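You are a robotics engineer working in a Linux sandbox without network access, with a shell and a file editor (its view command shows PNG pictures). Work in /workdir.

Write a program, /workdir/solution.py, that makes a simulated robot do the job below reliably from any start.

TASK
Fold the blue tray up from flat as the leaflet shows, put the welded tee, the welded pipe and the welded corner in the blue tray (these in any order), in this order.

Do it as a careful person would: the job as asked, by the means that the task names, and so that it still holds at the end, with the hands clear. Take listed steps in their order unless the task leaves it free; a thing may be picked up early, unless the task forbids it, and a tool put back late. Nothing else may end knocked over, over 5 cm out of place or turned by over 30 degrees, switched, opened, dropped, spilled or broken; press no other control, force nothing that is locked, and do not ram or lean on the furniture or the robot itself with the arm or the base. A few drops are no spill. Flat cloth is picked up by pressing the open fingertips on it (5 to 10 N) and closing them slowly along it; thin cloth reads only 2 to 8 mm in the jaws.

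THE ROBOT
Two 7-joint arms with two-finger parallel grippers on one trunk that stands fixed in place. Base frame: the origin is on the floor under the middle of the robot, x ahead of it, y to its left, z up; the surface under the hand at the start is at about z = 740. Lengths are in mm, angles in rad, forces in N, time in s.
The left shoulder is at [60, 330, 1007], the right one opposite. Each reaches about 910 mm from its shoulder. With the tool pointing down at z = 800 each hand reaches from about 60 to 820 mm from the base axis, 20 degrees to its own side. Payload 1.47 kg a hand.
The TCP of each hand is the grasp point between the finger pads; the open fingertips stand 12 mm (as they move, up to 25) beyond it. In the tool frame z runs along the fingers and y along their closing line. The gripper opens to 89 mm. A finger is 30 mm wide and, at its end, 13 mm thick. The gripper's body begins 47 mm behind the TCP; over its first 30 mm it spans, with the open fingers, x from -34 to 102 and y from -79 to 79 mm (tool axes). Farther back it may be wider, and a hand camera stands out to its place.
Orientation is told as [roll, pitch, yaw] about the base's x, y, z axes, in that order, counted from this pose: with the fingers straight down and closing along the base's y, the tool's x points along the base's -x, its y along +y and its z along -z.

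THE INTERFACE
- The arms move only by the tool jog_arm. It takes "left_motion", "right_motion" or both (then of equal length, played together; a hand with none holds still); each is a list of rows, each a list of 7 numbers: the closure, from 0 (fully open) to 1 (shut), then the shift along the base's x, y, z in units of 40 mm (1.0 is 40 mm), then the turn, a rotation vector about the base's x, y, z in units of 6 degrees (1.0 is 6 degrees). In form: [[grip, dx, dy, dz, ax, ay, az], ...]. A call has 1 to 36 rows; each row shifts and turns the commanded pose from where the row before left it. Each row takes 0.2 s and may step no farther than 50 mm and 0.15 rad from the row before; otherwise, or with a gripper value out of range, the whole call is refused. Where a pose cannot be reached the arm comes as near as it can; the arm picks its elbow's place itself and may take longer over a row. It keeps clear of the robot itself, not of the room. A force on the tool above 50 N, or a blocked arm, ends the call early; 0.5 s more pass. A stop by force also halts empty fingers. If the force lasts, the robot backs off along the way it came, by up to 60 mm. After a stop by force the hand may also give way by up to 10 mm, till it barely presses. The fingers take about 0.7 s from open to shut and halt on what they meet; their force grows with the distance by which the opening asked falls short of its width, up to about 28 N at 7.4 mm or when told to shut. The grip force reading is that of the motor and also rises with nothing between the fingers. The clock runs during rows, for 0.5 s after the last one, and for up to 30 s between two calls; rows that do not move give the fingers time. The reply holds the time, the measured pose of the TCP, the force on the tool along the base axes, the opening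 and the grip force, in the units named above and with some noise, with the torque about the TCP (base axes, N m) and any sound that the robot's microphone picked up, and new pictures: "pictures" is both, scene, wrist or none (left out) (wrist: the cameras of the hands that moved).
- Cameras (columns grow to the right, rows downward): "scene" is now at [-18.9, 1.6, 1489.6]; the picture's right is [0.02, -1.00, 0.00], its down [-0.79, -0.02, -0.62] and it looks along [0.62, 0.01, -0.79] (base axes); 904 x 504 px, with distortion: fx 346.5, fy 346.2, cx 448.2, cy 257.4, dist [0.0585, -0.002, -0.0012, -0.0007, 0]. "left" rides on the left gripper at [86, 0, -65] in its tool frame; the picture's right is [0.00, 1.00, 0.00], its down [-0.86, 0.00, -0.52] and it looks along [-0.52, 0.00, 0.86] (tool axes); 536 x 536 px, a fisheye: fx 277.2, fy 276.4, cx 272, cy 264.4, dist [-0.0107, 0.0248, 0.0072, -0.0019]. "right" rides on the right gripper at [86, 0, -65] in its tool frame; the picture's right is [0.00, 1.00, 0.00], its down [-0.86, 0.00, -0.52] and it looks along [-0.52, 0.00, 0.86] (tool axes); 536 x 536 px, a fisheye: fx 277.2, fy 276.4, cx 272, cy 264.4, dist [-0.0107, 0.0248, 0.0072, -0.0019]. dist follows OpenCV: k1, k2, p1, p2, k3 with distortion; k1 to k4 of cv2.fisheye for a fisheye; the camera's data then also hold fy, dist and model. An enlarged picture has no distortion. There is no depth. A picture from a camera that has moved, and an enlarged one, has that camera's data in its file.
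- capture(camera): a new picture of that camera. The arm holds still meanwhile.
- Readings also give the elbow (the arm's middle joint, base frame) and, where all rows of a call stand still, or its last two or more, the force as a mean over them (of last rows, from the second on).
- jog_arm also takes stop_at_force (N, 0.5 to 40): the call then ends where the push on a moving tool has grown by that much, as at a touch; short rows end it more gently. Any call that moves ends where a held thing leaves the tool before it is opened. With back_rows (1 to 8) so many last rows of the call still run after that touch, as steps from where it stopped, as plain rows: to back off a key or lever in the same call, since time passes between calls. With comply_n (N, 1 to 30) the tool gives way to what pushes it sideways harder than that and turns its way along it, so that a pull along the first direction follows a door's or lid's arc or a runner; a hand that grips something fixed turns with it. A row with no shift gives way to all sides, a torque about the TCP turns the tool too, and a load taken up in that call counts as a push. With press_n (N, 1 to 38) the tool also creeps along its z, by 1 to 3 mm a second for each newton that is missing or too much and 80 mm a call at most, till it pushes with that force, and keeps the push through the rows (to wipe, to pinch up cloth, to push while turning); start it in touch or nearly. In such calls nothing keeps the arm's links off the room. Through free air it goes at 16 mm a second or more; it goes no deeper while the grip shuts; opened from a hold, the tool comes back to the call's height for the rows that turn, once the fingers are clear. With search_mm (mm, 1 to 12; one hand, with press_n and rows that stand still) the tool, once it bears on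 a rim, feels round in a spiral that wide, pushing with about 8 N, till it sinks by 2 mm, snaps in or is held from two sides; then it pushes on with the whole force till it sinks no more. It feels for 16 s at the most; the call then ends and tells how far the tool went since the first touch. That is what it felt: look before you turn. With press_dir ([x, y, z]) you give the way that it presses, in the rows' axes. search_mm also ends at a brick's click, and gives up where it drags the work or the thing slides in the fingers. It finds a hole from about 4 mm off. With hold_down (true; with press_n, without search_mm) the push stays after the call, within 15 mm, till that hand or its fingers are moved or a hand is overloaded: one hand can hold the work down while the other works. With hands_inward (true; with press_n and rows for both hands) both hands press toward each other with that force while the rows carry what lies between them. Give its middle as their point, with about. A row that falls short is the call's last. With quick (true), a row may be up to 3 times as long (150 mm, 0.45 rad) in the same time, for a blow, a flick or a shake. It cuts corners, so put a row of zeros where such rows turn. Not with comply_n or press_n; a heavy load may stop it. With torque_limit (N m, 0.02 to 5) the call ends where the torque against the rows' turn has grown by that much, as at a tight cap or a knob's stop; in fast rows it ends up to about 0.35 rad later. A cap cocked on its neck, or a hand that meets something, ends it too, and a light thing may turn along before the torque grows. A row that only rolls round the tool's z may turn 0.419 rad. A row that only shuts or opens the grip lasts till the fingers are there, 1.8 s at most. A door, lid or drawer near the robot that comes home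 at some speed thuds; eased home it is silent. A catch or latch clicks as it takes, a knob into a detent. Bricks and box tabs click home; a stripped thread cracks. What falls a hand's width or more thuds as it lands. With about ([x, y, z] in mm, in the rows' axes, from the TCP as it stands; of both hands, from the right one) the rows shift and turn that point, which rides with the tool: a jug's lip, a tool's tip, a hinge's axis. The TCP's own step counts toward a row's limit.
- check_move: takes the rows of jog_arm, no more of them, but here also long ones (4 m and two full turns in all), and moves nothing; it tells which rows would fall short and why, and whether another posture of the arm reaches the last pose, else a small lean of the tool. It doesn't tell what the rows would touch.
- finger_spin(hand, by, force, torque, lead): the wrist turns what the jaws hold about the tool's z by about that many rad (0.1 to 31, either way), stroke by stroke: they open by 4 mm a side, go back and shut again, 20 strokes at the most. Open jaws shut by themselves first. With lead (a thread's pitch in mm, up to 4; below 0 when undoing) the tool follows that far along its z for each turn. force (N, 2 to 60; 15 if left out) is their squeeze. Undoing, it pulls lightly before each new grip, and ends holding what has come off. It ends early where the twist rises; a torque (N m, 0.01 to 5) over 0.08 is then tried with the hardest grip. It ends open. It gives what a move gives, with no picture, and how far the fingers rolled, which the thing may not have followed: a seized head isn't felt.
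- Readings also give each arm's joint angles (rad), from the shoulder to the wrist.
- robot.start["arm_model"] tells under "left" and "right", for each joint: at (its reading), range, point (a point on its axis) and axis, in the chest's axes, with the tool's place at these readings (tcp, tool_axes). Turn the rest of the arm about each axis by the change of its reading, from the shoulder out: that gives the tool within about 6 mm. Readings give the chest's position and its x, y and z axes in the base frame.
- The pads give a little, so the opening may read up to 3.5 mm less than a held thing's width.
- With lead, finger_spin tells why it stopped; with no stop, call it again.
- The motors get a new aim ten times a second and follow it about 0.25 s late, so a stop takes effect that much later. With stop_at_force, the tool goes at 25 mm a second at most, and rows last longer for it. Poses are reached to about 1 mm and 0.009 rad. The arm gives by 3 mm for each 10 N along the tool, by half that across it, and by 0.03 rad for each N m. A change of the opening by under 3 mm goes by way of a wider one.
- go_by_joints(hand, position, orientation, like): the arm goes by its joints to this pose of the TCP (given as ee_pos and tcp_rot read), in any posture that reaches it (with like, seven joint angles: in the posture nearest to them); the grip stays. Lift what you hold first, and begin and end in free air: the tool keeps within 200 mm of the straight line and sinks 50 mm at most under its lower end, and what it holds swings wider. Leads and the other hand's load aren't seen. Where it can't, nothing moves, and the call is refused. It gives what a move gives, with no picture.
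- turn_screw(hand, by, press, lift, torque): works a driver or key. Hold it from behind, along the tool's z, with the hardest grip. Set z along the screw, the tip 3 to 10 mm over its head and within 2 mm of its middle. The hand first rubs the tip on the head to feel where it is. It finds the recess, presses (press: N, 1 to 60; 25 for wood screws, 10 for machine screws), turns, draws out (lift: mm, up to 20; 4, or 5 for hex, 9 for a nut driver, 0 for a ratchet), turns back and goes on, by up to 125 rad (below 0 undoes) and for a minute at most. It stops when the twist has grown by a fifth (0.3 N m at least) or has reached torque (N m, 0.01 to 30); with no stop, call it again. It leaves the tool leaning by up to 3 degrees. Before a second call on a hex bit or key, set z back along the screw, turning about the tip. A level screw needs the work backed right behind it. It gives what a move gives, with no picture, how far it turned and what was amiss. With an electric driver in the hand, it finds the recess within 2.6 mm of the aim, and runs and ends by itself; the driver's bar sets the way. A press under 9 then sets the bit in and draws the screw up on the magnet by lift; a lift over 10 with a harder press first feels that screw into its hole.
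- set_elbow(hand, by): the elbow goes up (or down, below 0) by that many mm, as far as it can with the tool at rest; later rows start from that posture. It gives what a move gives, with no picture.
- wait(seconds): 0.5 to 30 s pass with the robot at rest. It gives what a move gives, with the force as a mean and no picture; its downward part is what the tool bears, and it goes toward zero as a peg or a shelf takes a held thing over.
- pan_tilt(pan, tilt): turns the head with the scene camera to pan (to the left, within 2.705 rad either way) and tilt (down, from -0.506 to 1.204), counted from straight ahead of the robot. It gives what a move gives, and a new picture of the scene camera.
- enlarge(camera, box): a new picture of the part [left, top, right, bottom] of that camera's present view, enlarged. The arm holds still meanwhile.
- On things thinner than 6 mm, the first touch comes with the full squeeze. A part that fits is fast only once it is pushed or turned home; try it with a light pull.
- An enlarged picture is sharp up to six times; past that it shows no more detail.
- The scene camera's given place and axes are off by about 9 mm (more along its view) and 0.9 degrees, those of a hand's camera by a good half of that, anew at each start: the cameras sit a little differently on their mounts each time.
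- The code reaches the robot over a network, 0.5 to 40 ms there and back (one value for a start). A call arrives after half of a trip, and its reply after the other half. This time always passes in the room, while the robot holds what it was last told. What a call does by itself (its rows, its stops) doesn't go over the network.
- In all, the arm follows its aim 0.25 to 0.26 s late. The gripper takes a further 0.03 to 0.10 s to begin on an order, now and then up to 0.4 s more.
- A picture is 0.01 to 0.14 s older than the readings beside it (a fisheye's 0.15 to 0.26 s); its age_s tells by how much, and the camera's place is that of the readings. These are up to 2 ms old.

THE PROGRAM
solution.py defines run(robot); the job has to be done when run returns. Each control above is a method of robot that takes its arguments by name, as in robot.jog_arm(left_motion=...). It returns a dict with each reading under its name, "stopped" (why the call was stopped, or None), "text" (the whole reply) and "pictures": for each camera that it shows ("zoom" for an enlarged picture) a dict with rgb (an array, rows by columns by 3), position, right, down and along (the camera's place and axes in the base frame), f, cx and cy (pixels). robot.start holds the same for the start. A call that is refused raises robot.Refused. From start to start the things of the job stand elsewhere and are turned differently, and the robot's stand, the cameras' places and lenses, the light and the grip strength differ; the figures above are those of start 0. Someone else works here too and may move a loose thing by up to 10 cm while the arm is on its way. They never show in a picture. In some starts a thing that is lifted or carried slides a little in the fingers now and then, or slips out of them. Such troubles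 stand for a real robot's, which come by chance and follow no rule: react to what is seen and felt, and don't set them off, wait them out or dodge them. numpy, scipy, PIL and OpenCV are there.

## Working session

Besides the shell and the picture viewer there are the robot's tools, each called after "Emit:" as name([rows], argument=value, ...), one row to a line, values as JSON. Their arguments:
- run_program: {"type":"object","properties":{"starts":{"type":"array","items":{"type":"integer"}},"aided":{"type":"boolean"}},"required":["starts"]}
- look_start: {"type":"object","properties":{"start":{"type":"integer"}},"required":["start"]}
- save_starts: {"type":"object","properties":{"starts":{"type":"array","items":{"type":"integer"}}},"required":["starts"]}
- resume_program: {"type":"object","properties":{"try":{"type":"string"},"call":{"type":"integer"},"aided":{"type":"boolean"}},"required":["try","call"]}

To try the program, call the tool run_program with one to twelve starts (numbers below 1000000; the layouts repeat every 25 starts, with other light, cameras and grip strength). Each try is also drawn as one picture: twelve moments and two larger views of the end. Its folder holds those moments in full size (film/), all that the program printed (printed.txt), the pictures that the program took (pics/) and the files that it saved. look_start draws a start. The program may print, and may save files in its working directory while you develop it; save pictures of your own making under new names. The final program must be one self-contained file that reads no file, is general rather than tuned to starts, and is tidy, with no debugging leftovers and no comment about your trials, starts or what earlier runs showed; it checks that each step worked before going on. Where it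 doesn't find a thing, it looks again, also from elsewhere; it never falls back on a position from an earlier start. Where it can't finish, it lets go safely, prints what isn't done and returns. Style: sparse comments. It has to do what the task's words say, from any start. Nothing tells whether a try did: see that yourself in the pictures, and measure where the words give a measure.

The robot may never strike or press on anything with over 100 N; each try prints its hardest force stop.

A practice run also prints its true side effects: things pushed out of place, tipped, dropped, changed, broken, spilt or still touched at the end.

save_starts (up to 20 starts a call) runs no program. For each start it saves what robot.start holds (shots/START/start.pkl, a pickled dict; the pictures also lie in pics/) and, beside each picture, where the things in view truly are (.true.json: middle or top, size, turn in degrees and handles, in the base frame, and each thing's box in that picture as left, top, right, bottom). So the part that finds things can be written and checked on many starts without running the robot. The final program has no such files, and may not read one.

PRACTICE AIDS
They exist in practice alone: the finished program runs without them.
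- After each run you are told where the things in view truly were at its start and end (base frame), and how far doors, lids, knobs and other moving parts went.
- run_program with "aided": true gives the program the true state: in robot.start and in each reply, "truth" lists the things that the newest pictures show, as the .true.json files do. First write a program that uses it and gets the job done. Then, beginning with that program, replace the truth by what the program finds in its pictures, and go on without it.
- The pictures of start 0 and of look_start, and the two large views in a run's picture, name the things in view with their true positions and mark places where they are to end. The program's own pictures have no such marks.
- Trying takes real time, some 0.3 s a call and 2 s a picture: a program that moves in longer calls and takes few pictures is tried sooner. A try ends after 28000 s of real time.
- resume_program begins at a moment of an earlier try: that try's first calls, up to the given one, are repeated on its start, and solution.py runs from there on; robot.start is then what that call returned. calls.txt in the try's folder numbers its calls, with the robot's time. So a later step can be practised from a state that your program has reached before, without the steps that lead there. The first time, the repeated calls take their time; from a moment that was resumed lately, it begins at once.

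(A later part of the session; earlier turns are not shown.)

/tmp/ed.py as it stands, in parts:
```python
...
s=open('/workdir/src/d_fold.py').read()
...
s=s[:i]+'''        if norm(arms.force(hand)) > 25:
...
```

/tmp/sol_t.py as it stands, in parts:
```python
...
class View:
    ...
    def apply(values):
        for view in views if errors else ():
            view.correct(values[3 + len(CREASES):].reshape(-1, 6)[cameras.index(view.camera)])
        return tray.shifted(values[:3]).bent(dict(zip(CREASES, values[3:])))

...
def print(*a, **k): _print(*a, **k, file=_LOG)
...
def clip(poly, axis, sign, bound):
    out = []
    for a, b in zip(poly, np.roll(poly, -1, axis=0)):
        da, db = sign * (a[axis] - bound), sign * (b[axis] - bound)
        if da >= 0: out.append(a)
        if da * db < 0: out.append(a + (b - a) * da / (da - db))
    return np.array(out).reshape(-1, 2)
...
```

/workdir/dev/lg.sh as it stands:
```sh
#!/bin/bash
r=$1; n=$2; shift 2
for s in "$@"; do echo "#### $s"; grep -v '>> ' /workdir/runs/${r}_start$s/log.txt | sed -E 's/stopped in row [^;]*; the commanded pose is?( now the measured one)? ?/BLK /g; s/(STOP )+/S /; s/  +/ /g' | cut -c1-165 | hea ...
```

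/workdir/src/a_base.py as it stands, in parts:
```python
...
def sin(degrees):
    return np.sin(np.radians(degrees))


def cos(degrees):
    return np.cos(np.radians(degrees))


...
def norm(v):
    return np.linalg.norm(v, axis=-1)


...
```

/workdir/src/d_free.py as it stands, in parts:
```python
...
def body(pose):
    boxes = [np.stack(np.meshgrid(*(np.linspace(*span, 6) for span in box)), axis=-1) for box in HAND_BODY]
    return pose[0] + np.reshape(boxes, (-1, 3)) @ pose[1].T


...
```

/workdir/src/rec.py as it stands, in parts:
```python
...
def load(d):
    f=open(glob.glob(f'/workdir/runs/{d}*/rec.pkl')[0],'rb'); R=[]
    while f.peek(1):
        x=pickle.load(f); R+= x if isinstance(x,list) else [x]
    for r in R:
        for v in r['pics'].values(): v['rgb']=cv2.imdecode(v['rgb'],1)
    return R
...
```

View /workdir/runs/085_start21/side.png

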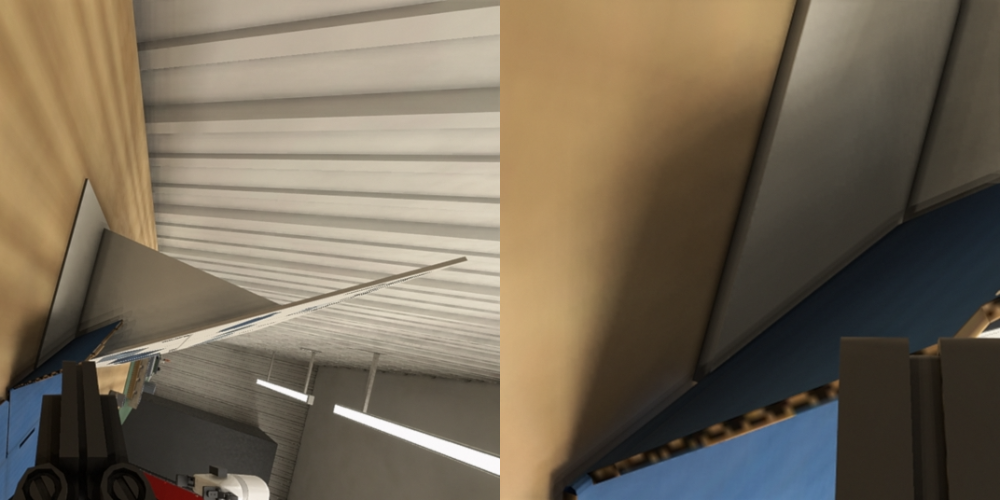

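```bash
cd /workdir; sed -n '/^def MAIN/,$p' runs/085_start21/solution.py | cut -c1-220; ls runs/085_start21/pics runs/085_start3/pics | tr '\n' ' '; cat runs/085_start21/log.txt | cut -c1-200
```

```text
def MAIN(robot):
    job = Job(robot); arms = job.arms
    arms.rest(*HANDS); job.eyes.turn_head(0, 0.9)
    t, l = rel(arms)
    l = l or Leaflet(698, -149, -4)
    c = l.at(0, 210, 0)
    arms.move('left', (vec(520, c[1] + 130, 950), rz(105) @ DOWN, 1), (None, rz(210) @ DOWN, None))
    R = rz(-55) @ ry(-65) @ rz(-90) @ DOWN
    arms.move('left', (c + (-40, 170, 160), R, None), (c + (10, 140, 92), R, None), *STILL * 2)
    ims = [job.eyes.around('left', [l.at(0, 210, 0), l.at(193, 210, 0), l.at(135, 210, 265)], 30).picture['rgb'],
           job.eyes.around('left', [l.at(0, 210, 0), l.at(50, 210, 10)], 25).picture['rgb']]
    cv2.imwrite('side.png', np.hstack([cv2.resize(i, (i.shape[1] * 500 // i.shape[0], 500)) for i in ims])[..., ::-1])
    for k, v in TRUTH.items():
        if 'foot_top_z' in v and not k.startswith(('welded', 'long')): print('    ', k, v['centre'], v['foot_top_z'], v['tilt'])
    print(job.eyes.zoom('left', np.array([c, c + 10])).place - c)
runs/085_start21/pics: 000_left.json 000_left.png 000_right.json 000_right.png 000_scene.json 000_scene.png 006_scene.json 006_scene.png 007_scene.json 007_scene.png 011_zoom.json 011_zoom.png 012_zoom.json 012_zoom.png 013_zoom.json 013_zoom.png  runs/085_start3/pics: 000_left.json 000_left.png 000_right.json 000_right.png 000_scene.json 000_scene.png 008_scene.json 008_scene.png 009_scene.json 009_scene.png 013_zoom.json 013_zoom.png 014_zoom.json 014_zoom.png 015_zoom.json 015_zoom.png 6  t=10 l [440.  459.8 260.2] [0 0 0] r [ 440.1 -460.2  260. ] [0 0 0] | T 600 113 -70 L 743 -13 -2 | e11:49 o1:38 s1:43 i1:97
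     blue tray [600.0, 113.0, 743.0] [740.0, 746.0] 1
     leaflet [837.0, -17.0, 873.0] [740.0, 1005.0] 0
[ 49.7 237.7 118. ]
```

```bash
cd /workdir; python3 - <<'E'
import cv2,numpy as np,json
a=cv2.imread('runs/085_start21/pics/011_zoom.png'); b=cv2.imread('runs/085_start3/pics/013_zoom.png'); c=cv2.imread('runs/085_start3/pics/014_zoom.png')
print(a.shape,b.shape,c.shape)
r=lambda i: cv2.rotate(cv2.resize(i,(700,700)),cv2.ROTATE_90_COUNTERCLOCKWISE)
g=lambda i: np.uint8(255*(i/255.)**0.6)
cv2.imwrite('/tmp/s.png',np.hstack([g(r(a)),g(r(c))]))
E
cat runs/085_start3/log.txt | cut -c1-200
```

```text
(536, 536, 3) (536, 536, 3) (536, 536, 3)
7  t=15 l [439.8 459.9 259.7] [0 0 0] r [ 439.7 -460.   260.1] [-1  0  0] | T 519 -134 86 L 698 -149 -4 | s-1:0 i-1:59
     blue tray [519.0, -134.0, 742.0] [740.0, 743.0] 0
     leaflet [792.0, -156.0, 873.0] [740.0, 1005.0] 0
[ 46.7 238.5 120.7]
```

View /tmp/s.png

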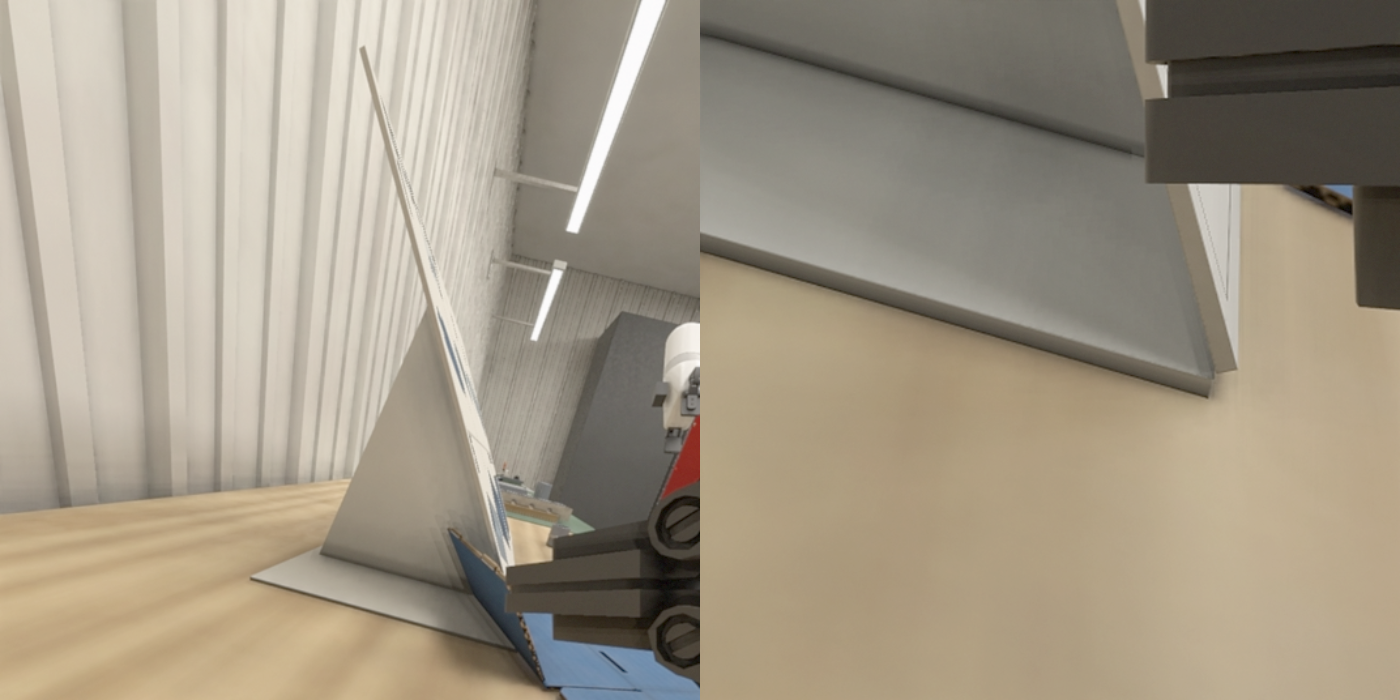

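```bash
cd /workdir; python3 - <<'E'
import json,numpy as np,pickle
j=json.load(open('runs/085_start3/pics/014_zoom.json')); print(j)
P=np.array(j['position']); R=np.array([j[k] for k in('right','down','along')]); f=j.get('f',j.get('fx'))
def ray(X,Y):
    X-=700; u=(699-Y)*536/700; v=X*536/700
    return np.array([u-j['cx'],v-j['cy'],f])@R
d=ray(1211,397); c=P+d*(740-P[2])/d[2]; print(c)
yaw=np.radians(-4); ax=np.array([np.cos(yaw),np.sin(yaw),0]); ay=np.array([-ax[1],ax[0],0])
for n,p in dict(foot_top=(1215,376),b_rear=(1217,372),b_front=(1237,370),b_rear_up=(1172,185),b_front_up=(1192,185),b_up2=(1120,0),foot_back_bot=(700,252),foot_back_top=(700,235)).items():
    d=ray(*p); q=P+d*((c-P)@ay)/(d@ay); print(n,np.round([(q-c)@ax,q[2]-740],1))
f=open('runs/085_start3/rec.pkl','rb')
while 1:
    try: r=pickle.load(f)
    except: break
print({k:v for k,v in r['truth'].items() if 'leaf' in k})
import glob
for g in glob.glob('shots/*/pics/*.true.json'):
    d=json.load(open(g))
    L=[t for t in (d if isinstance(d,list) else d.get('things',d)) if 'leaf' in t['name']]
    if L: print(L); break
E
```

```text
{'position': [759.7, 298.4, 860.7], 'right': [0.243, -0.3502, 0.9046], 'down': [-0.9698, -0.1082, 0.2187], 'along': [0.0212, -0.9304, -0.3659], 'f': 1475.5, 'cx': 414.7, 'cy': 143.7, 'age_s': 0.181}
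[712.76742264  51.08017457 740.        ]
foot_top [0.4 3.3]
b_rear [0.3 4. ]
b_front [-2.3  5.2]
b_rear_up [13.9 29.3]
b_front_up [11.3 30.1]
b_up2 [27.5 52.6]
foot_back_bot [76.1 -0.1]
foot_back_top [76.7  2.5]
{'leaflet': {'name': 'leaflet', 'centre': [792.0, -156.0, 873.0], 'size': [420.0, 193.0, 265.0], 'yaw': -94.0, 'tilt': 0, 'foot_top_z': [740.0, 1005.0]}}
[{'name': 'leaflet', 'centre': [792.0, -156.0, 873.0], 'size': [420.0, 193.0, 265.0], 'yaw': -94.0, 'tilt': 0, 'foot_top_z': [740.0, 1005.0], 'box': [329, 76, 507, 217]}]
```

```bash
mkdir -p /workdir/dev/toy; cd /workdir/dev/toy; cat > toy.py <<'E'
import mujoco, numpy as np
from scipy.spatial.transform import Rotation as Ro
np.set_printoptions(precision=1, suppress=True, linewidth=200)
LAY = {0:((600,0,-75),(752,-96,0.5)), 3:((519,-134,86),(698,-149,-4)), 4:((574,-7,54),(769,-32,10)), 8:((564,88,62),(740,-5,5)), 9:((564,167,-44),(752,101,5)),
       17:((648,-38,2),(743,14,13)), 18:((551,49,-59),(724,-121,7)), 19:((665,-17,2),(795,-78,15)), 21:((600,113,-70),(743,-13,-2)), 22:((590,29,-51),(785,-22,7))}
def build(lay, dt=0.002, tc=0.004, imp='0.95 0.99 0.001', ratio=10, noslip=0, mass=0.3, zr=3.0, it=100, arm=1e-5):
    (tx,ty,ta),(lx,ly,la) = LAY[lay] if isinstance(lay,int) else lay
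    m=lambda *v:' '.join('%g'%(x/1000) for x in v)
    def geom(n,c,h): return f'<geom name="{n}" class="card" type="box" pos="{m(*c)}" size="{m(*h,1.5)}"/>'
    def joint(n,ax): return f'<joint name="{n}" axis="{ax}" stiffness="0.03" frictionloss="0.03" damping="0.002" armature="{arm}" range="-20 185"/>'
    b=geom('floor',(0,0,0),(65,100))
    for s in (1,-1):
        b+=f'<body name="wall{s}" pos="{m(s*66.5,0,0)}">'+joint(f'wall{s}',f'0 {-s} 0')+geom(f'wall{s}',(s*31.5,0,0),(31.5,105))
        for e in (1,-1): b+=f'<body name="ear{s}{e}" pos="{m(0,e*105,0)}">'+joint(f'ear{s}{e}',f'{e} 0 0')+geom(f'ear{s}{e}',(s*32.3,e*31,0),(28,31))+'</body>'
        b+='</body>'
    for e in (1,-1):
        b+=f'<body name="outer{e}" pos="{m(0,e*108,0)}">'+joint(f'outer{e}',f'{e} 0 0')+geom(f'outer{e}',(0,e*31.7,0),(67,31.7))
        b+=f'<body name="strip{e}" pos="{m(0,e*63.5,0)}">'+joint(f'strip{e}',f'{e} 0 0')+geom(f'strip{e}',(0,e*3.5,0),(63,3.5))
        b+=f'<body name="inner{e}" pos="{m(0,e*7,0)}">'+joint(f'inner{e}',f'{e} 0 0')+geom(f'inner{e}',(0,e*30.2,0),(61,30.2))+'</body></body></body>'
    S,C=np.sin(np.radians(28)),np.cos(np.radians(28))
    bc=np.array([0,0,zr])+148*np.array([S,0,C])+1.5*np.array([-C,0,S])
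    xml=f'''<mujoco><option timestep="{dt}" integrator="implicitfast" cone="elliptic" impratio="{ratio}" noslip_iterations="{noslip}" iterations="{it}"/>
    <default><geom solref="{tc} 1" solimp="{imp}" friction="0.6"/><default class="card"><geom density="170" contype="2" conaffinity="1"/></default></default>
    <worldbody><geom name="table" type="box" pos="0.7 0 -0.02" size="0.38 0.7 0.02"/>
    <body name="floor" pos="{m(tx,ty,2)}" euler="0 0 {ta}"><freejoint/>{b}</body>
    <body name="easel" pos="{m(lx,ly,0)}" euler="0 0 {la}"><freejoint/>
    <geom name="foot" type="box" pos="{m(95,0,1.5)}" size="{m(95,210,1.5)}" mass="{mass/2}"/>
    <geom name="board" type="box" pos="{m(*bc)}" euler="0 28 0" size="{m(1.5,210,148)}" mass="{mass/2}"/></body>
    </worldbody></mujoco>'''
    M=mujoco.MjModel.from_xml_string(xml); D=mujoco.MjData(M); mujoco.mj_forward(M,D); return M,D
def clamp(M,D):
    out={}; f=np.zeros(6)
    for i,c in enumerate(D.contact[:D.ncon]):
        a,b=M.geom(c.geom1).name,M.geom(c.geom2).name
        if 'table' in (a,b): continue
        mujoco.mj_contactForce(M,D,i,f); k=(a+'/'+b); o=out.setdefault(k,[0,0,0]); o[0]+=1; o[1]+=f[0]; o[2]=max(o[2],-c.dist*1e3)
    return ' '.join('%s:%d,%.0fN,%.1f'%(k,*v) for k,v in out.items())
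def rel(M,D):
    e,t=D.body('easel'),D.body('floor'); R=e.xmat.reshape(3,3)
    p=(t.xpos-e.xpos)@R*1e3; r=R.T@t.xmat.reshape(3,3)
    return np.r_[p,np.degrees(np.arctan2(r[1,0],r[0,0]))]
def run(M,D,T,ctl=None):
    v=0
    for i in range(int(T/M.opt.timestep)):
        if ctl: D.qfrc_applied[:]=0; ctl(M,D)
        mujoco.mj_step(M,D); v=max(v,np.abs(D.qvel).max())
    return v
def force(M,D,body,local,f):
    b=D.body(body); p=b.xpos+b.xmat.reshape(3,3)@np.array(local)/1e3
    mujoco.mj_applyFT(M,D,np.array(f,float),np.zeros(3),p,b.id,D.qfrc_applied)
def where(D,body,local):
    b=D.body(body); return b.xpos+b.xmat.reshape(3,3)@np.array(local)/1e3
if __name__=='__main__':
    import time
    for lay in (3,4,8,9,17,18,19,21,22):
        M,D=build(lay); t0=time.time(); r0=rel(M,D); run(M,D,2); v=run(M,D,1)
        print(lay,r0,rel(M,D),'v %.3f'%v,np.degrees(D.qpos[7:19]).round(0),'%.1fs'%(time.time()-t0)); print('    ',clamp(M,D))
E
python3 toy.py
```

```text
3 [-179.6    2.5    2.    90. ] [-180.     2.5    1.5   90. ] v 0.031 [ 0. -0.  0.  0. -0.  0.  0.  0. -0. -0.  9.  7.] 1.3s
     strip-1/board:2,3N,0.1 inner-1/foot:2,200N,1.5 inner-1/board:2,197N,1.5
4 [-187.7   58.5    2.    44. ] [-187.5   58.5   -5.5   44. ] v 0.000 [ 1. -1.  2.  1. -0.  0.  0. -0.  0.  2. -0. -1.] 0.2s
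     ear1-1/foot:3,226N,1.5 ear1-1/board:2,227N,1.5 inner-1/foot:3,201N,1.5 inner-1/board:2,201N,1.5
8 [-167.2  108.     2.    57. ] [-167.   107.9   -6.5   57.1] v 0.000 [-0. -1.  3.  2. -0.  0. -0. -0.  0.  3. -0. -0.] 0.2s
     ear1-1/foot:2,225N,1.5 ear1-1/board:2,225N,1.5 outer-1/foot:3,437N,1.5 outer-1/board:2,435N,1.5 strip-1/foot:2,278N,1.5 strip-1/board:2,280N,1.5 inner-1/foot:2,230N,2.0 inner-1/board:3,229N,1.5
9 [-181.5   82.1    2.   -49. ] [-181.4   82.2   -3.2  -49. ] v 0.000 [ 0.  1. -1.  1.  0. -0.  1.  0. -0.  0. -0.  0.] 0.1s
     ear11/foot:3,225N,1.5 ear11/board:2,226N,1.5 inner1/foot:3,201N,1.5 inner1/board:2,200N,1.5
17 [-104.3  -29.3    2.   -11. ] [-101.9  -29.8  -18.4  -10.5] v 0.136 [18.  0.  2. -0. -1.  3. -7.  6.  6.  3. -0.  0.] 0.3s
     wall1/foot:3,448N,1.5 wall1/board:3,445N,1.6 ear11/foot:2,224N,1.5 ear11/board:2,225N,1.5 ear1-1/board:1,8N,0.4 inner1/foot:2,3N,0.2 inner1/board:1,0N,0.0
18 [-151.   189.8    2.   -66. ] [-151.   190.    -0.3  -66.1] v 0.000 [ 0.  2. -1.  1.  0. -0.  2. -2. -2.  0. -0.  0.] 0.3s
     wall1/board:1,1N,0.0 ear11/foot:2,225N,1.5 ear11/board:2,224N,1.5 outer1/foot:3,431N,1.5 outer1/board:2,434N,1.5 strip1/foot:1,1N,0.1 inner1/foot:1,0N,0.0
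19 [-109.8   92.6    2.   -13. ] [-109.8   92.6    1.1  -13. ] v 0.000 [ 2. -0.  0. -0. -1.  0. -2.  1.  1.  0. -0.  0.] 0.2s
     wall1/foot:3,426N,1.5 wall1/board:4,428N,1.5 ear11/foot:3,226N,1.5 ear11/board:3,225N,1.5
21 [-147.3  120.9    2.   -68. ] [-144.6  122.7  -21.5  -69.4] v 0.018 [-1. 12. -1.  5.  0. -0. 14. 11. -2. -0. -0. -0.] 0.5s
     ear11/foot:2,225N,1.5 ear11/board:2,224N,1.5 outer1/foot:3,445N,1.5 outer1/board:2,455N,1.7 strip1/foot:1,9N,0.4
22 [-187.3   74.4    2.   -58. ] [-187.1   74.5   -6.8  -58.1] v 0.000 [-1.  2. -1.  2.  0. -0.  1.  1.  1. -0. -0.  0.] 0.2s
     ear11/foot:3,226N,1.5 ear11/board:2,227N,1.5 inner1/foot:3,203N,1.5 inner1/board:2,203N,1.6
```

```bash
cd /workdir/dev/toy; cat > t1.py <<'E'
from toy import *
import sys
def depth(M,D):
    e=D.body('easel'); R=e.xmat.reshape(3,3); out={}
    for c in D.contact[:D.ncon]:
        a,b=M.geom(c.geom1).name,M.geom(c.geom2).name
        if b=='board' and c.dist<-0.0007:
            g=c.geom1; P=np.array([[x,y,0] for x in(-1,1) for y in(-1,1)])*M.geom_size[g]@D.geom_xmat[g].reshape(3,3).T+D.geom_xpos[g]
            out[a]=round(((P-e.xpos)@R)[:,0].max()*1e3,1)
    return out
for kw in (dict(),dict(ratio=100),dict(ratio=10,imp='0.99 0.999 0.001'),dict(ratio=10,noslip=3)):
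    M,D=build(19,**kw); run(M,D,1)
    Rl=D.body('easel').xmat.reshape(3,3).copy()
    p0=where(D,'wall-1',(-10,50,0)).copy(); q0=where(D,'easel',(0,150,5)).copy()
    def ctl(M,D):
        p=where(D,'wall-1',(-10,50,0)); q=where(D,'easel',(0,150,5))
        force(M,D,'wall-1',(-10,50,0),np.r_[1000*(p0-p)[:2],-30])
        force(M,D,'easel',(0,150,5),Rl@[26,1000*((q0-q)@Rl)[1],-10])
    print(kw,depth(M,D))
    for k in range(3):
        v=run(M,D,10,ctl); print('  ',rel(M,D),depth(M,D),'v %.2f'%v)
E
time python3 t1.py
```

```text
{} {'wall1': np.float64(40.0), 'ear11': np.float64(51.3)}
   [-112.2   92.5    1.   -12.9] {'wall1': np.float64(37.4), 'ear11': np.float64(48.7)} v 22.93
   [-114.7   92.5    0.8  -12.9] {'wall1': np.float64(35.0), 'ear11': np.float64(46.2)} v 0.03
   [-117.1   92.6    0.7  -12.9] {'wall1': np.float64(32.5), 'ear11': np.float64(43.7)} v 0.02
{'ratio': 100} {'wall1': np.float64(40.0), 'ear11': np.float64(51.3)}
   [-110.1   92.6    1.1  -13. ] {'wall1': np.float64(39.7), 'ear11': np.float64(51.0)} v 23.13
   [-110.3   92.6    1.   -13. ] {'wall1': np.float64(39.4), 'ear11': np.float64(50.7)} v 0.00
   [-110.6   92.5    1.   -13. ] {'wall1': np.float64(39.2), 'ear11': np.float64(50.5)} v 0.00
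{'ratio': 10, 'imp': '0.99 0.999 0.001'} {'wall1': np.float64(40.0), 'ear11': np.float64(51.3)}
   [-110.1   92.6    0.9  -13. ] {'wall1': np.float64(39.7), 'ear11': np.float64(51.0)} v 22.16
   [-110.3   92.6    0.9  -13. ] {'wall1': np.float64(39.4), 'ear11': np.float64(50.7)} v 0.03
   [-110.6   92.6    0.9  -13. ] {'wall1': np.float64(39.1), 'ear11': np.float64(50.4)} v 0.03
{'ratio': 10, 'noslip': 3} {'wall1': np.float64(40.0), 'ear11': np.float64(51.3)}
   [-109.6   92.4    1.1  -12.9] {'wall1': np.float64(40.0), 'ear11': np.float64(51.2)} v 52.21
   [-109.5   92.3    1.1  -12.8] {'wall1': np.float64(40.1), 'ear11': np.float64(51.2)} v 0.43
   [-109.3   92.1    1.1  -12.8] {'wall1': np.float64(40.1), 'ear11': np.float64(51.2)} v 0.32
real	0m32.314s
user	0m32.319s
sys	0m0.134s
```

```bash
cd /workdir/dev/toy; cat >> toy.py <<'E'
def depth(M,D):
    e=D.body('easel'); R=e.xmat.reshape(3,3); out={}
    for c in D.contact[:D.ncon]:
        a,b=M.geom(c.geom1).name,M.geom(c.geom2).name
        if b=='board' and c.dist<-0.0007:
            g=c.geom1; P=np.array([[x,y,0] for x in(-1,1) for y in(-1,1)])*M.geom_size[g]@D.geom_xmat[g].reshape(3,3).T+D.geom_xpos[g]
            out[a]=int(((P-e.xpos)@R)[:,0].max()*1e3)
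    return out
def vel(M,D,body,local):
    b=D.body(body); v=np.zeros(6); mujoco.mj_objectVelocity(M,D,mujoco.mjtObj.mjOBJ_XBODY,b.id,v,0)
    return v[3:]+np.cross(v[:3],where(D,body,local)-b.xpos)
def spring(M,D,body,local,goal,limit,k=1000,c=4,extra=(0,0,0),mask=(1,1,1)):
    f=(k*(goal-where(D,body,local))-c*vel(M,D,body,local))*mask; n=np.linalg.norm(f)
    force(M,D,body,local,f*min(1,limit/(n+1e-9))+extra)
def tilt(D,b):
    return np.degrees(np.arccos(np.clip(D.body(b).xmat[8],-1,1)))
E
cat > t2.py <<'E'
from toy import *
import sys
from multiprocessing import Pool
SETS={'soft':dict(ratio=100),'stiff':dict(ratio=10,imp='0.99 0.999 0.001')}
def trial(a):
    lay,name,mode=a
    M,D=build(lay,**SETS[name]); run(M,D,1); d0=depth(M,D)
    R=D.body('easel').xmat.reshape(3,3).copy(); o=D.body('easel').xpos.copy()
    p0=where(D,'floor',(0,0,0)).copy(); t0=D.time
    pts=[(0,200,5),(0,-200,5),(135,0,260)]
    def ctl(M,D):
        s=min(1,(D.time-t0)/3)
        if mode=='back': rot,piv=Ro.from_rotvec([0,np.radians(45)*s,0]),np.array([190,0,0])
        if mode=='fwd': rot,piv=Ro.from_rotvec([0,-np.radians(45)*s,0]),np.array([0,0,0])
        if mode=='rollL': rot,piv=Ro.from_rotvec([np.radians(25)*s,0,0]),np.array([0,-210,0])
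        if mode=='rollR': rot,piv=Ro.from_rotvec([-np.radians(25)*s,0,0]),np.array([0,210,0])
        for p in pts: spring(M,D,'easel',p,o+R@(rot.apply(p-piv)+piv)/1e3,20,k=500)
        spring(M,D,'floor',(0,0,0),p0,30,k=500,c=2,extra=(0,0,-30),mask=(1,1,0))
    v=run(M,D,1,ctl); v=run(M,D,3.5,ctl); v2=run(M,D,.5,ctl)
    return '%2d %-5s %-5s'%a+' %s -> %s v %.0f %.1f tilt %.0f'%(list(d0.values()),list(depth(M,D).values()),v,v2,tilt(D,'easel'))
if __name__=='__main__':
    for r in Pool(2).imap(trial,[(l,n,m) for l in (3,4,9,17,19,22) for n in SETS for m in ('back','fwd','rollL','rollR')]): print(r)
E
time python3 t2.py 2>&1 | grep -v '^ *[a-z]*-\?1\?/\|^[0-9]* \['
```

```text
 3 soft  back  [57] -> [30] v 19 0.0 tilt 40
 3 soft  fwd   [57] -> [55] v 0 0.0 tilt 45
 3 soft  rollL [57] -> [44] v 1 0.1 tilt 22
 3 soft  rollR [57] -> [45] v 1 0.1 tilt 22
 3 stiff back  [55] -> [28] v 19 0.0 tilt 41
 3 stiff fwd   [55] -> [52] v 0 0.0 tilt 45
 3 stiff rollL [55] -> [43] v 19 0.1 tilt 22
 3 stiff rollR [55] -> [43] v 20 0.1 tilt 22
 4 soft  back  [19, 22] -> [9, 11] v 8 0.1 tilt 40
 4 soft  fwd   [19, 22] -> [19, 21] v 0 0.0 tilt 14
 4 soft  rollL [19, 22] -> [15, 21] v 0 0.0 tilt 23
 4 soft  rollR [19, 22] -> [16, 19] v 1 0.0 tilt 23
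 4 stiff back  [19, 22] -> [9, 11] v 20 0.1 tilt 40
 4 stiff fwd   [19, 22] -> [19, 22] v 0 0.0 tilt 9
 4 stiff rollL [19, 22] -> [15, 21] v 12 0.2 tilt 23
 4 stiff rollR [19, 22] -> [16, 19] v 1 0.1 tilt 24
 9 soft  back  [27, 38] -> [13, 20] v 8 0.1 tilt 40
 9 soft  fwd   [27, 38] -> [27, 38] v 0 0.0 tilt 25
 9 soft  rollL [27, 38] -> [20, 29] v 1 0.0 tilt 22
 9 soft  rollR [27, 38] -> [23, 39] v 0 0.0 tilt 22
 9 stiff back  [27, 38] -> [13, 20] v 16 0.1 tilt 40
 9 stiff fwd   [27, 38] -> [28, 38] v 0 0.1 tilt 24
 9 stiff rollL [27, 38] -> [20, 29] v 16 0.0 tilt 22
 9 stiff rollR [27, 38] -> [23, 38] v 0 0.1 tilt 21
17 soft  back  [39, 48, 0] -> [20, 24] v 7 0.0 tilt 43
17 soft  fwd   [39, 48, 0] -> [42, 51, 0] v 0 0.0 tilt 38
17 soft  rollL [39, 48, 0] -> [32, 38] v 0 0.0 tilt 23
17 soft  rollR [39, 48, 0] -> [21, 25] v 2 0.0 tilt 20
17 stiff back  [36, 45] -> [27, 33] v 26 0.0 tilt 44
17 stiff fwd   [36, 45] -> [41, 50] v 0 0.1 tilt 35
17 stiff rollL [36, 45] -> [34, 42] v 1 0.2 tilt 23
17 stiff rollR [36, 45] -> [31, 38] v 1 0.1 tilt 21
19 soft  back  [39, 51] -> [19, 25] v 9 0.0 tilt 38
19 soft  fwd   [39, 51] -> [40, 51] v 0 0.0 tilt 37
19 soft  rollL [39, 51] -> [30, 39] v 0 0.0 tilt 21
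19 soft  rollR [39, 51] -> [20, 25] v 1 0.0 tilt 21
19 stiff back  [39, 51] -> [19, 25] v 22 0.0 tilt 38
19 stiff fwd   [39, 51] -> [39, 51] v 0 0.0 tilt 37
19 stiff rollL [39, 51] -> [30, 38] v 21 0.2 tilt 21
19 stiff rollR [39, 51] -> [20, 25] v 22 0.1 tilt 21
22 soft  back  [21, 47] -> [10, 25] v 7 0.1 tilt 40
22 soft  fwd   [21, 47] -> [21, 47] v 0 0.0 tilt 29
22 soft  rollL [21, 47] -> [15, 35] v 1 0.0 tilt 22
22 soft  rollR [21, 47] -> [18, 48] v 0 0.1 tilt 23
22 stiff back  [21, 47] -> [10, 27] v 21 0.1 tilt 41
22 stiff fwd   [21, 47] -> [21, 47] v 0 0.0 tilt 28
22 stiff rollL [21, 47] -> [15, 34] v 2 0.1 tilt 22
22 stiff rollR [21, 47] -> [18, 47] v 0 0.1 tilt 23
real	1m41.288s
user	3m16.452s
sys	0m0.231s
```

```bash
cd /workdir/dev/toy; cat > t3.py <<'E'
from toy import *
import sys
from multiprocessing import Pool
SETS={'soft':dict(ratio=2.5),'stiff':dict(ratio=.25,imp='0.99 0.999 0.001')}
def trial(a):
    lay,name=a
    M,D=build(lay,**SETS[name]); run(M,D,1); d0=depth(M,D)
    R=D.body('easel').xmat.reshape(3,3).copy(); o=D.body('easel').xpos.copy()
    y=np.mean([((c.pos-o)@R)[1] for c in D.contact[:D.ncon] if M.geom(c.geom2).name=='board' and c.dist<-7e-4])*1e3
    F=D.body('floor'); spot=(o+R@[-.17,y/1e3,.002]-F.xpos)@F.xmat.reshape(3,3)*1e3; p0=where(D,'floor',spot).copy(); t0=D.time
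    def ctl(M,D):
        s=min(1,(D.time-t0))
        spring(M,D,'floor',spot,p0,40,k=1500,c=4,extra=(0,0,-10*s),mask=(1,1,0))
        side=((o-where(D,'easel',(0,0,0)))@R)[1]
        force(M,D,'easel',(0,y,5),R@[26*s,500*side,-10*s]-5*vel(M,D,'easel',(0,y,5)))
    out='%2d %-5s '%a+str(d0)
    run(M,D,1.5,ctl)
    for k in range(14):
        v=run(M,D,4,ctl); d=depth(M,D); out+=' %s~%.0f'%('/'.join(map(str,d.values())),v)
        if not d: break
    return out
if __name__=='__main__':
    for r in Pool(2).imap(trial,[(l,n) for l in (3,4,9,17,18,19,21,22) for n in SETS]): print(r)
E
time python3 t3.py 2>&1
```

```text
 3 soft  {'inner-1': 56} 42~0 29~1 14~0 ~17
 3 stiff {'inner-1': 56} 43~7 31~1 17~1 ~16
 4 soft  {'ear1-1': 19, 'inner-1': 22} 11/9~0 ~18
 4 stiff {'ear1-1': 19, 'inner-1': 21} 10/7~0 ~22
 9 soft  {'ear11': 27, 'inner1': 38} 20/28~0 14/20~0 7/13~2 ~17
 9 stiff {'ear11': 27, 'inner1': 38} 19/25~0 10/12~1 ~21
17 soft  {'wall1': 38, 'ear11': 47} 36/46~0 33/43~0 29/40~0 25/38~0 21/35~0 16/33~0 11/30~0 3/27~0 15~6 ~29
17 stiff {'wall1': 37, 'ear11': 45} 36/46~2 31/44~0 27/42~0 21/39~0 15/35~0 7/30~0 20~41 ~26
18 soft  {'ear11': 53, 'outer1': 32} 48/25~0 43/20~0 37/14~0 32/8~0 25/3~0 12~12 ~20
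18 stiff {'ear11': 52, 'outer1': 32} 47/24~0 41/17~0 28~40 13~0 ~24
19 soft  {'wall1': 39, 'ear11': 51} 35/46~0 31/43~0 27/40~0 23/37~0 19/35~0 15/33~0 10/32~0 5/31~0 33~15 ~23
19 stiff {'wall1': 39, 'ear11': 51} 34/45~0 30/41~0 25/37~0 20/34~0 16/31~0 11/29~0 5/27~0 29~22 ~24
21 soft  {'ear11': 52, 'outer1': 34} 50/33~0 47/31~0 44/29~0 41/27~0 38/26~0 35/24~0 33/23~0 30/21~0 28/19~0 25/18~0 23/16~0 20/15~0 17/13~0 14/11~0
21 stiff {'ear11': 49, 'outer1': 32} 46/31~1 41/28~1 37/25~1 33/22~1 30/20~1 26/18~1 23/16~1 19/14~1 15/11~1 11/9~1 7/7~1 2/4~1 2~12 2~0
22 soft  {'ear11': 21, 'inner1': 47} 14/38~1 8/30~0 20~5 5~0 ~16
22 stiff {'ear11': 21, 'inner1': 46} 12/35~1 5/26~0 9~17 ~17
real	1m55.135s
user	3m45.195s
sys	0m0.264s
```

```bash
cd /workdir; dev/lg.sh 095 14 72; dev/lg.sh 097 22 68; dev/lg.sh 092 14 3;  dev/lg.sh 094 12 59
```

```text
#### 72
== 10 t=11 T 586 38 -49 L 782 -14 7 e:13@73 i:45@175 | true T 590 29 -51
== 31 t=51 T 576 38 -50 L 775 -20 8 e:12@78 i:47@177 | true T 580 28 -51
BLK 54 t=102 P [-73 55 1] [ 1 1 12] F [ -7 146 17] [-2 0 3] T 594 29 -51 L 790 -30 8 e:14@76 s:0@124 i:49@175 
BLK BLK BLK BLK 115 t=163 P [-75 49 1] [ 9 2 36] F [ 14 149 18] [-18 2 12] T 616 24 -48 L 810 -27 8 e:15@72 i:46@177 
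BLK == 155 t=206 T 619 34 -49 L 816 -18 8 e:13@76 i:45@176 | true T 624 24 -50
== 176 t=252 T 593 29 -48 L 794 -21 9 e:12@77 i:45@177 | true T 598 20 -49
== 197 t=297 T 590 30 -48 L 790 -20 9 e:12@77 i:46@176 | true T 595 20 -49
== 218 t=343 T 588 28 -48 L 789 -21 10 e:11@77 i:45@177 | true T 594 18 -48
 238 t=394 P [-74 55 0] [ 2 3 37] F [ 2 144 14] [-9 0 7] T 606 19 -49 L 804 -33 10 e:14@70 s:1@125 i:49@175 
BLK BLK == 304 t=461 T 622 27 -47 L 820 -18 10 e:14@69 i:47@176 | true T 628 17 -48
== 325 t=507 T 598 28 -47 L 799 -18 10 e:12@76 i:45@176 | true T 602 19 -48
the blank stays caught under the leaflet
#### 68
== 11 t=14 T 546 53 -59 L 719 -116 6 e:46@162 o:33@201 s:38@207 i:46@208 | true T 551 49 -59
== 32 t=55 T 535 52 -58 L 708 -117 7 e:48@162 o:35@201 s:40@207 i:49@208 | true T 540 48 -59
 56 t=108 P [ 4 -21 3] [ 8 2 37] F [ -8 153 13] [-23 1 10] T 554 52 -60 
BLK 90 t=240 P [ 4 -23 3] [18 4 36] F [ 3 152 12] [-24 0 10] T 568 51 -61 
BLK BLK 137 t=376 P [ 4 -26 3] [18 5 38] F [ 14 149 13] [-25 -1 13] T 581 49 -62 
BLK BLK == 195 t=475 T 590 54 -62 L 760 -126 9 w:2@117 e:54@159 o:46@199 s:51@205 i:72@207 | true T 595 51 -63
== 216 t=509 T 543 67 -64 L 711 -119 9 w:2@118 e:55@159 o:48@199 s:54@205 i:78@207 | true T 547 65 -64
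 242 t=560 P [ 22 -37 3] [10 3 36] F [ -8 151 13] [-24 1 13] T 561 69 -65 
S BLK 291 t=680 P [ 25 -63 3] [-2 -2 12] F [ 20 154 16] [-3 -1 1] T 591 75 -67 
== 330 t=744 T 598 80 -69 L 768 -118 12 e:57@156 o:56@197 s:62@202 i:120@205 | true T 603 79 -69
== 351 t=784 T 554 94 -69 L 724 -105 12 w:0@118 e:58@156 o:58@197 s:64@201 i:122@204 | true T 558 94 -70
== 372 t=820 T 566 41 -68 L 747 -187 16 w:8@180 e:67@186 | true T 573 12 -70
S 397 t=871 P [ 40 205 3] [ 0 -2 2] F [17 73 13] [ 0 -1 0] T 682 -108 83 
S == 423 t=901 T 643 -199 64 L 616 -457 -33 w:4@128 e:62@150 o:62@196 s:69@201 i:127@203 | true T 640 -218 62
S drag: BLK 
== 438 t=937 T 599 -261 45 L 503 -472 -45 f:28@181 w:27@121 e:88@123 o:93@181 s:100@183 i:159@184 | true T 596 -278 42
S drag: BLK 
 > 446 left hand out of reach, approached as far as the arm can: row 13 (row 13: joint 2, 7 at its end (1 is at the shoulder); short by 39.0 mm and 0.0 rad)
== 453 t=972 T 604 -350 19 L 437 -500 -45 f:125@174 w:81@107 e:132@77 o:196@157 s:202@150 i:254@136 | true T 621 -369 16
 481 t=1023 P [-205 239 0] [-12 5 37] F [-198 -275 14] [ 0 -1 0] T 693 -466 -4 L 406 -731 82 f:408@-195 o:473@-190 s:480@-191 i:539@-190 w:404@-149 e:464@-140 e:194@
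 > 504 left hand out of reach, approached as far as the arm can: row 15 (row 15: joint 7 at its end (1 is at the shoulder); short by 9.0 mm and 0.0 rad)
 > 505 left hand out of reach, approached as far as the arm can: row 5 (row 5: joint 7 at its end (1 is at the shoulder); short by 15.0 mm and 0.0 rad)
#### 3
== 11 t=15 T 521 -136 -93 outer=7 inner=-24 L 701 -152 -4 i:53@3 | true T 519 -134 86
31 t=70 s0.7 H [-3 2 1] [10 1 16] dy-0 F [ 78 -2 147] [-2 0 1] e33 r0 T 518 -133 86 strip=11 L 699 -147 -4 i:52@2 P [422 -99 741] (2, [740.0, 1011.0]) 
46 t=99 s1.0 H [-4 2 0] [25 2 26] dy-1 F [ 79 -1 150] [-13 0 13] e-2 r1 T 511 -133 86 strip=9 L 695 -147 -4 i:51@2 P [ 415 -101 740] (4, [740.0, 1017.0]) 
52 t=127 s1.0 H [-5 2 0] [27 3 24] dy-1 F [ 79 -1 152] [-17 -2 16] e1 r2 T 508 -134 86 strip=8 L 694 -147 -4 i:49@0 P [ 412 -103 740] (4, [740.0, 1019.0]) 
56 t=160 s1.0 H [-3 2 0] [27 3 22] dy-2 F [ 80 -1 152] [-18 0 19] e-0 r2 T 506 -135 87 strip=8 L 693 -149 -3 i:48@4 P [ 411 -104 740] (5, [740.0, 1020.0]) 
60 t=192 s1.0 H [-4 2 1] [28 3 23] dy-2 F [ 79 -1 153] [-20 -1 20] e1 r2 T 505 -135 87 strip=7 L 693 -149 -3 i:48@4 P [ 409 -105 741] (5, [740.0, 1022.0]) 
65 t=225 s1.0 H [-3 2 1] [26 3 23] dy-2 F [ 79 -1 154] [-21 -1 22] e1 r2 T 503 -136 87 strip=6 L 693 -149 -3 i:46@3 P [ 408 -106 741] (6, [740.0, 1024.0]) 
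69 t=258 s1.0 H [-3 2 1] [27 2 23] dy-2 F [ 80 -1 155] [-22 -1 23] e0 r2 T 502 -136 87 strip=6 L 692 -149 -3 i:46@3 P [ 406 -106 741] (6, [740.0, 1025.0]) 
73 t=290 s1.0 H [-4 2 0] [27 2 23] dy-2 F [ 80 -1 155] [-24 -1 27] e0 r2 T 501 -136 87 L 692 -149 -3 i:45@3 P [ 406 -106 740] (7, [740.0, 1026.0]) 
79 t=329 s1.0 H [-4 3 1] [27 1 22] dy-2 F [ 80 -1 156] [-25 -1 26] e-1 r2 T 501 -136 87 L 692 -149 -3 i:45@3 P [ 405 -106 741] (7, [740.0, 1026.0]) 
80 t=329 s1.0 H [-4 3 1] [27 1 22] dy-2 F [ 80 -1 156] [-25 -1 26] e-1 r2 T 501 -136 87 L 692 -149 -3 i:45@3 P [ 405 -106 741] (7, [740.0, 1026.0]) end slack 1 run 1
== 102 t=352 T 500 -138 -93 outer=9 inner=-25 L 683 -151 -3 i:51@3 | true T 499 -136 87 strip=11
#### 59
== 10 t=12 n 28 T 559 171 -44 L 748 106 5 e:18@97 i:39@192 | true T 564 167 -44
 32 t=56 H [-29 35 -11] [ 2 0 12] dy-2 F [ -1 140 15] [-3 1 4] T 577 169 -44 end
== 53 t=79 n 29 T 577 173 -42 L 757 113 3 e:21@96 i:36@192 | true T 582 168 -42
 91 t=154 H [-8 2 1] [33 15 25] dy0 F [ -8 127 16] [-28 -10 17] T 581 157 -44 
 131 t=310 H [-7 2 1] [34 16 24] dy1 F [ -8 124 16] [-27 -12 16] T 569 144 -49 
 175 t=472 H [-8 3 1] [32 16 26] dy1 F [-10 123 15] [-31 -13 16] T 558 132 -53 
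 185 t=513 H [-8 3 1] [32 16 24] dy1 F [ -9 122 15] [-31 -13 15] T 555 130 -54 end
== 206 t=539 n 22 T 551 136 -53 L 760 75 5 i:33@165 | true T 556 130 -53
== 225 t=594 n 22 T 540 184 -54 L 747 119 4 i:33@164 | true T 548 173 -54
 255 t=648 H [-7 55 1] [15 0 24] dy6 F [ -2 138 14] [-10 -2 5] T 555 177 -57 end
== 277 t=674 n 25 T 554 187 -57 L 759 110 4 e:1@73 i:40@175 | true T 559 179 -57
 307 t=730 H [-7 48 2] [16 -1 26] dy6 F [ -3 139 13] [-7 -2 3] T 565 183 -61 end
```

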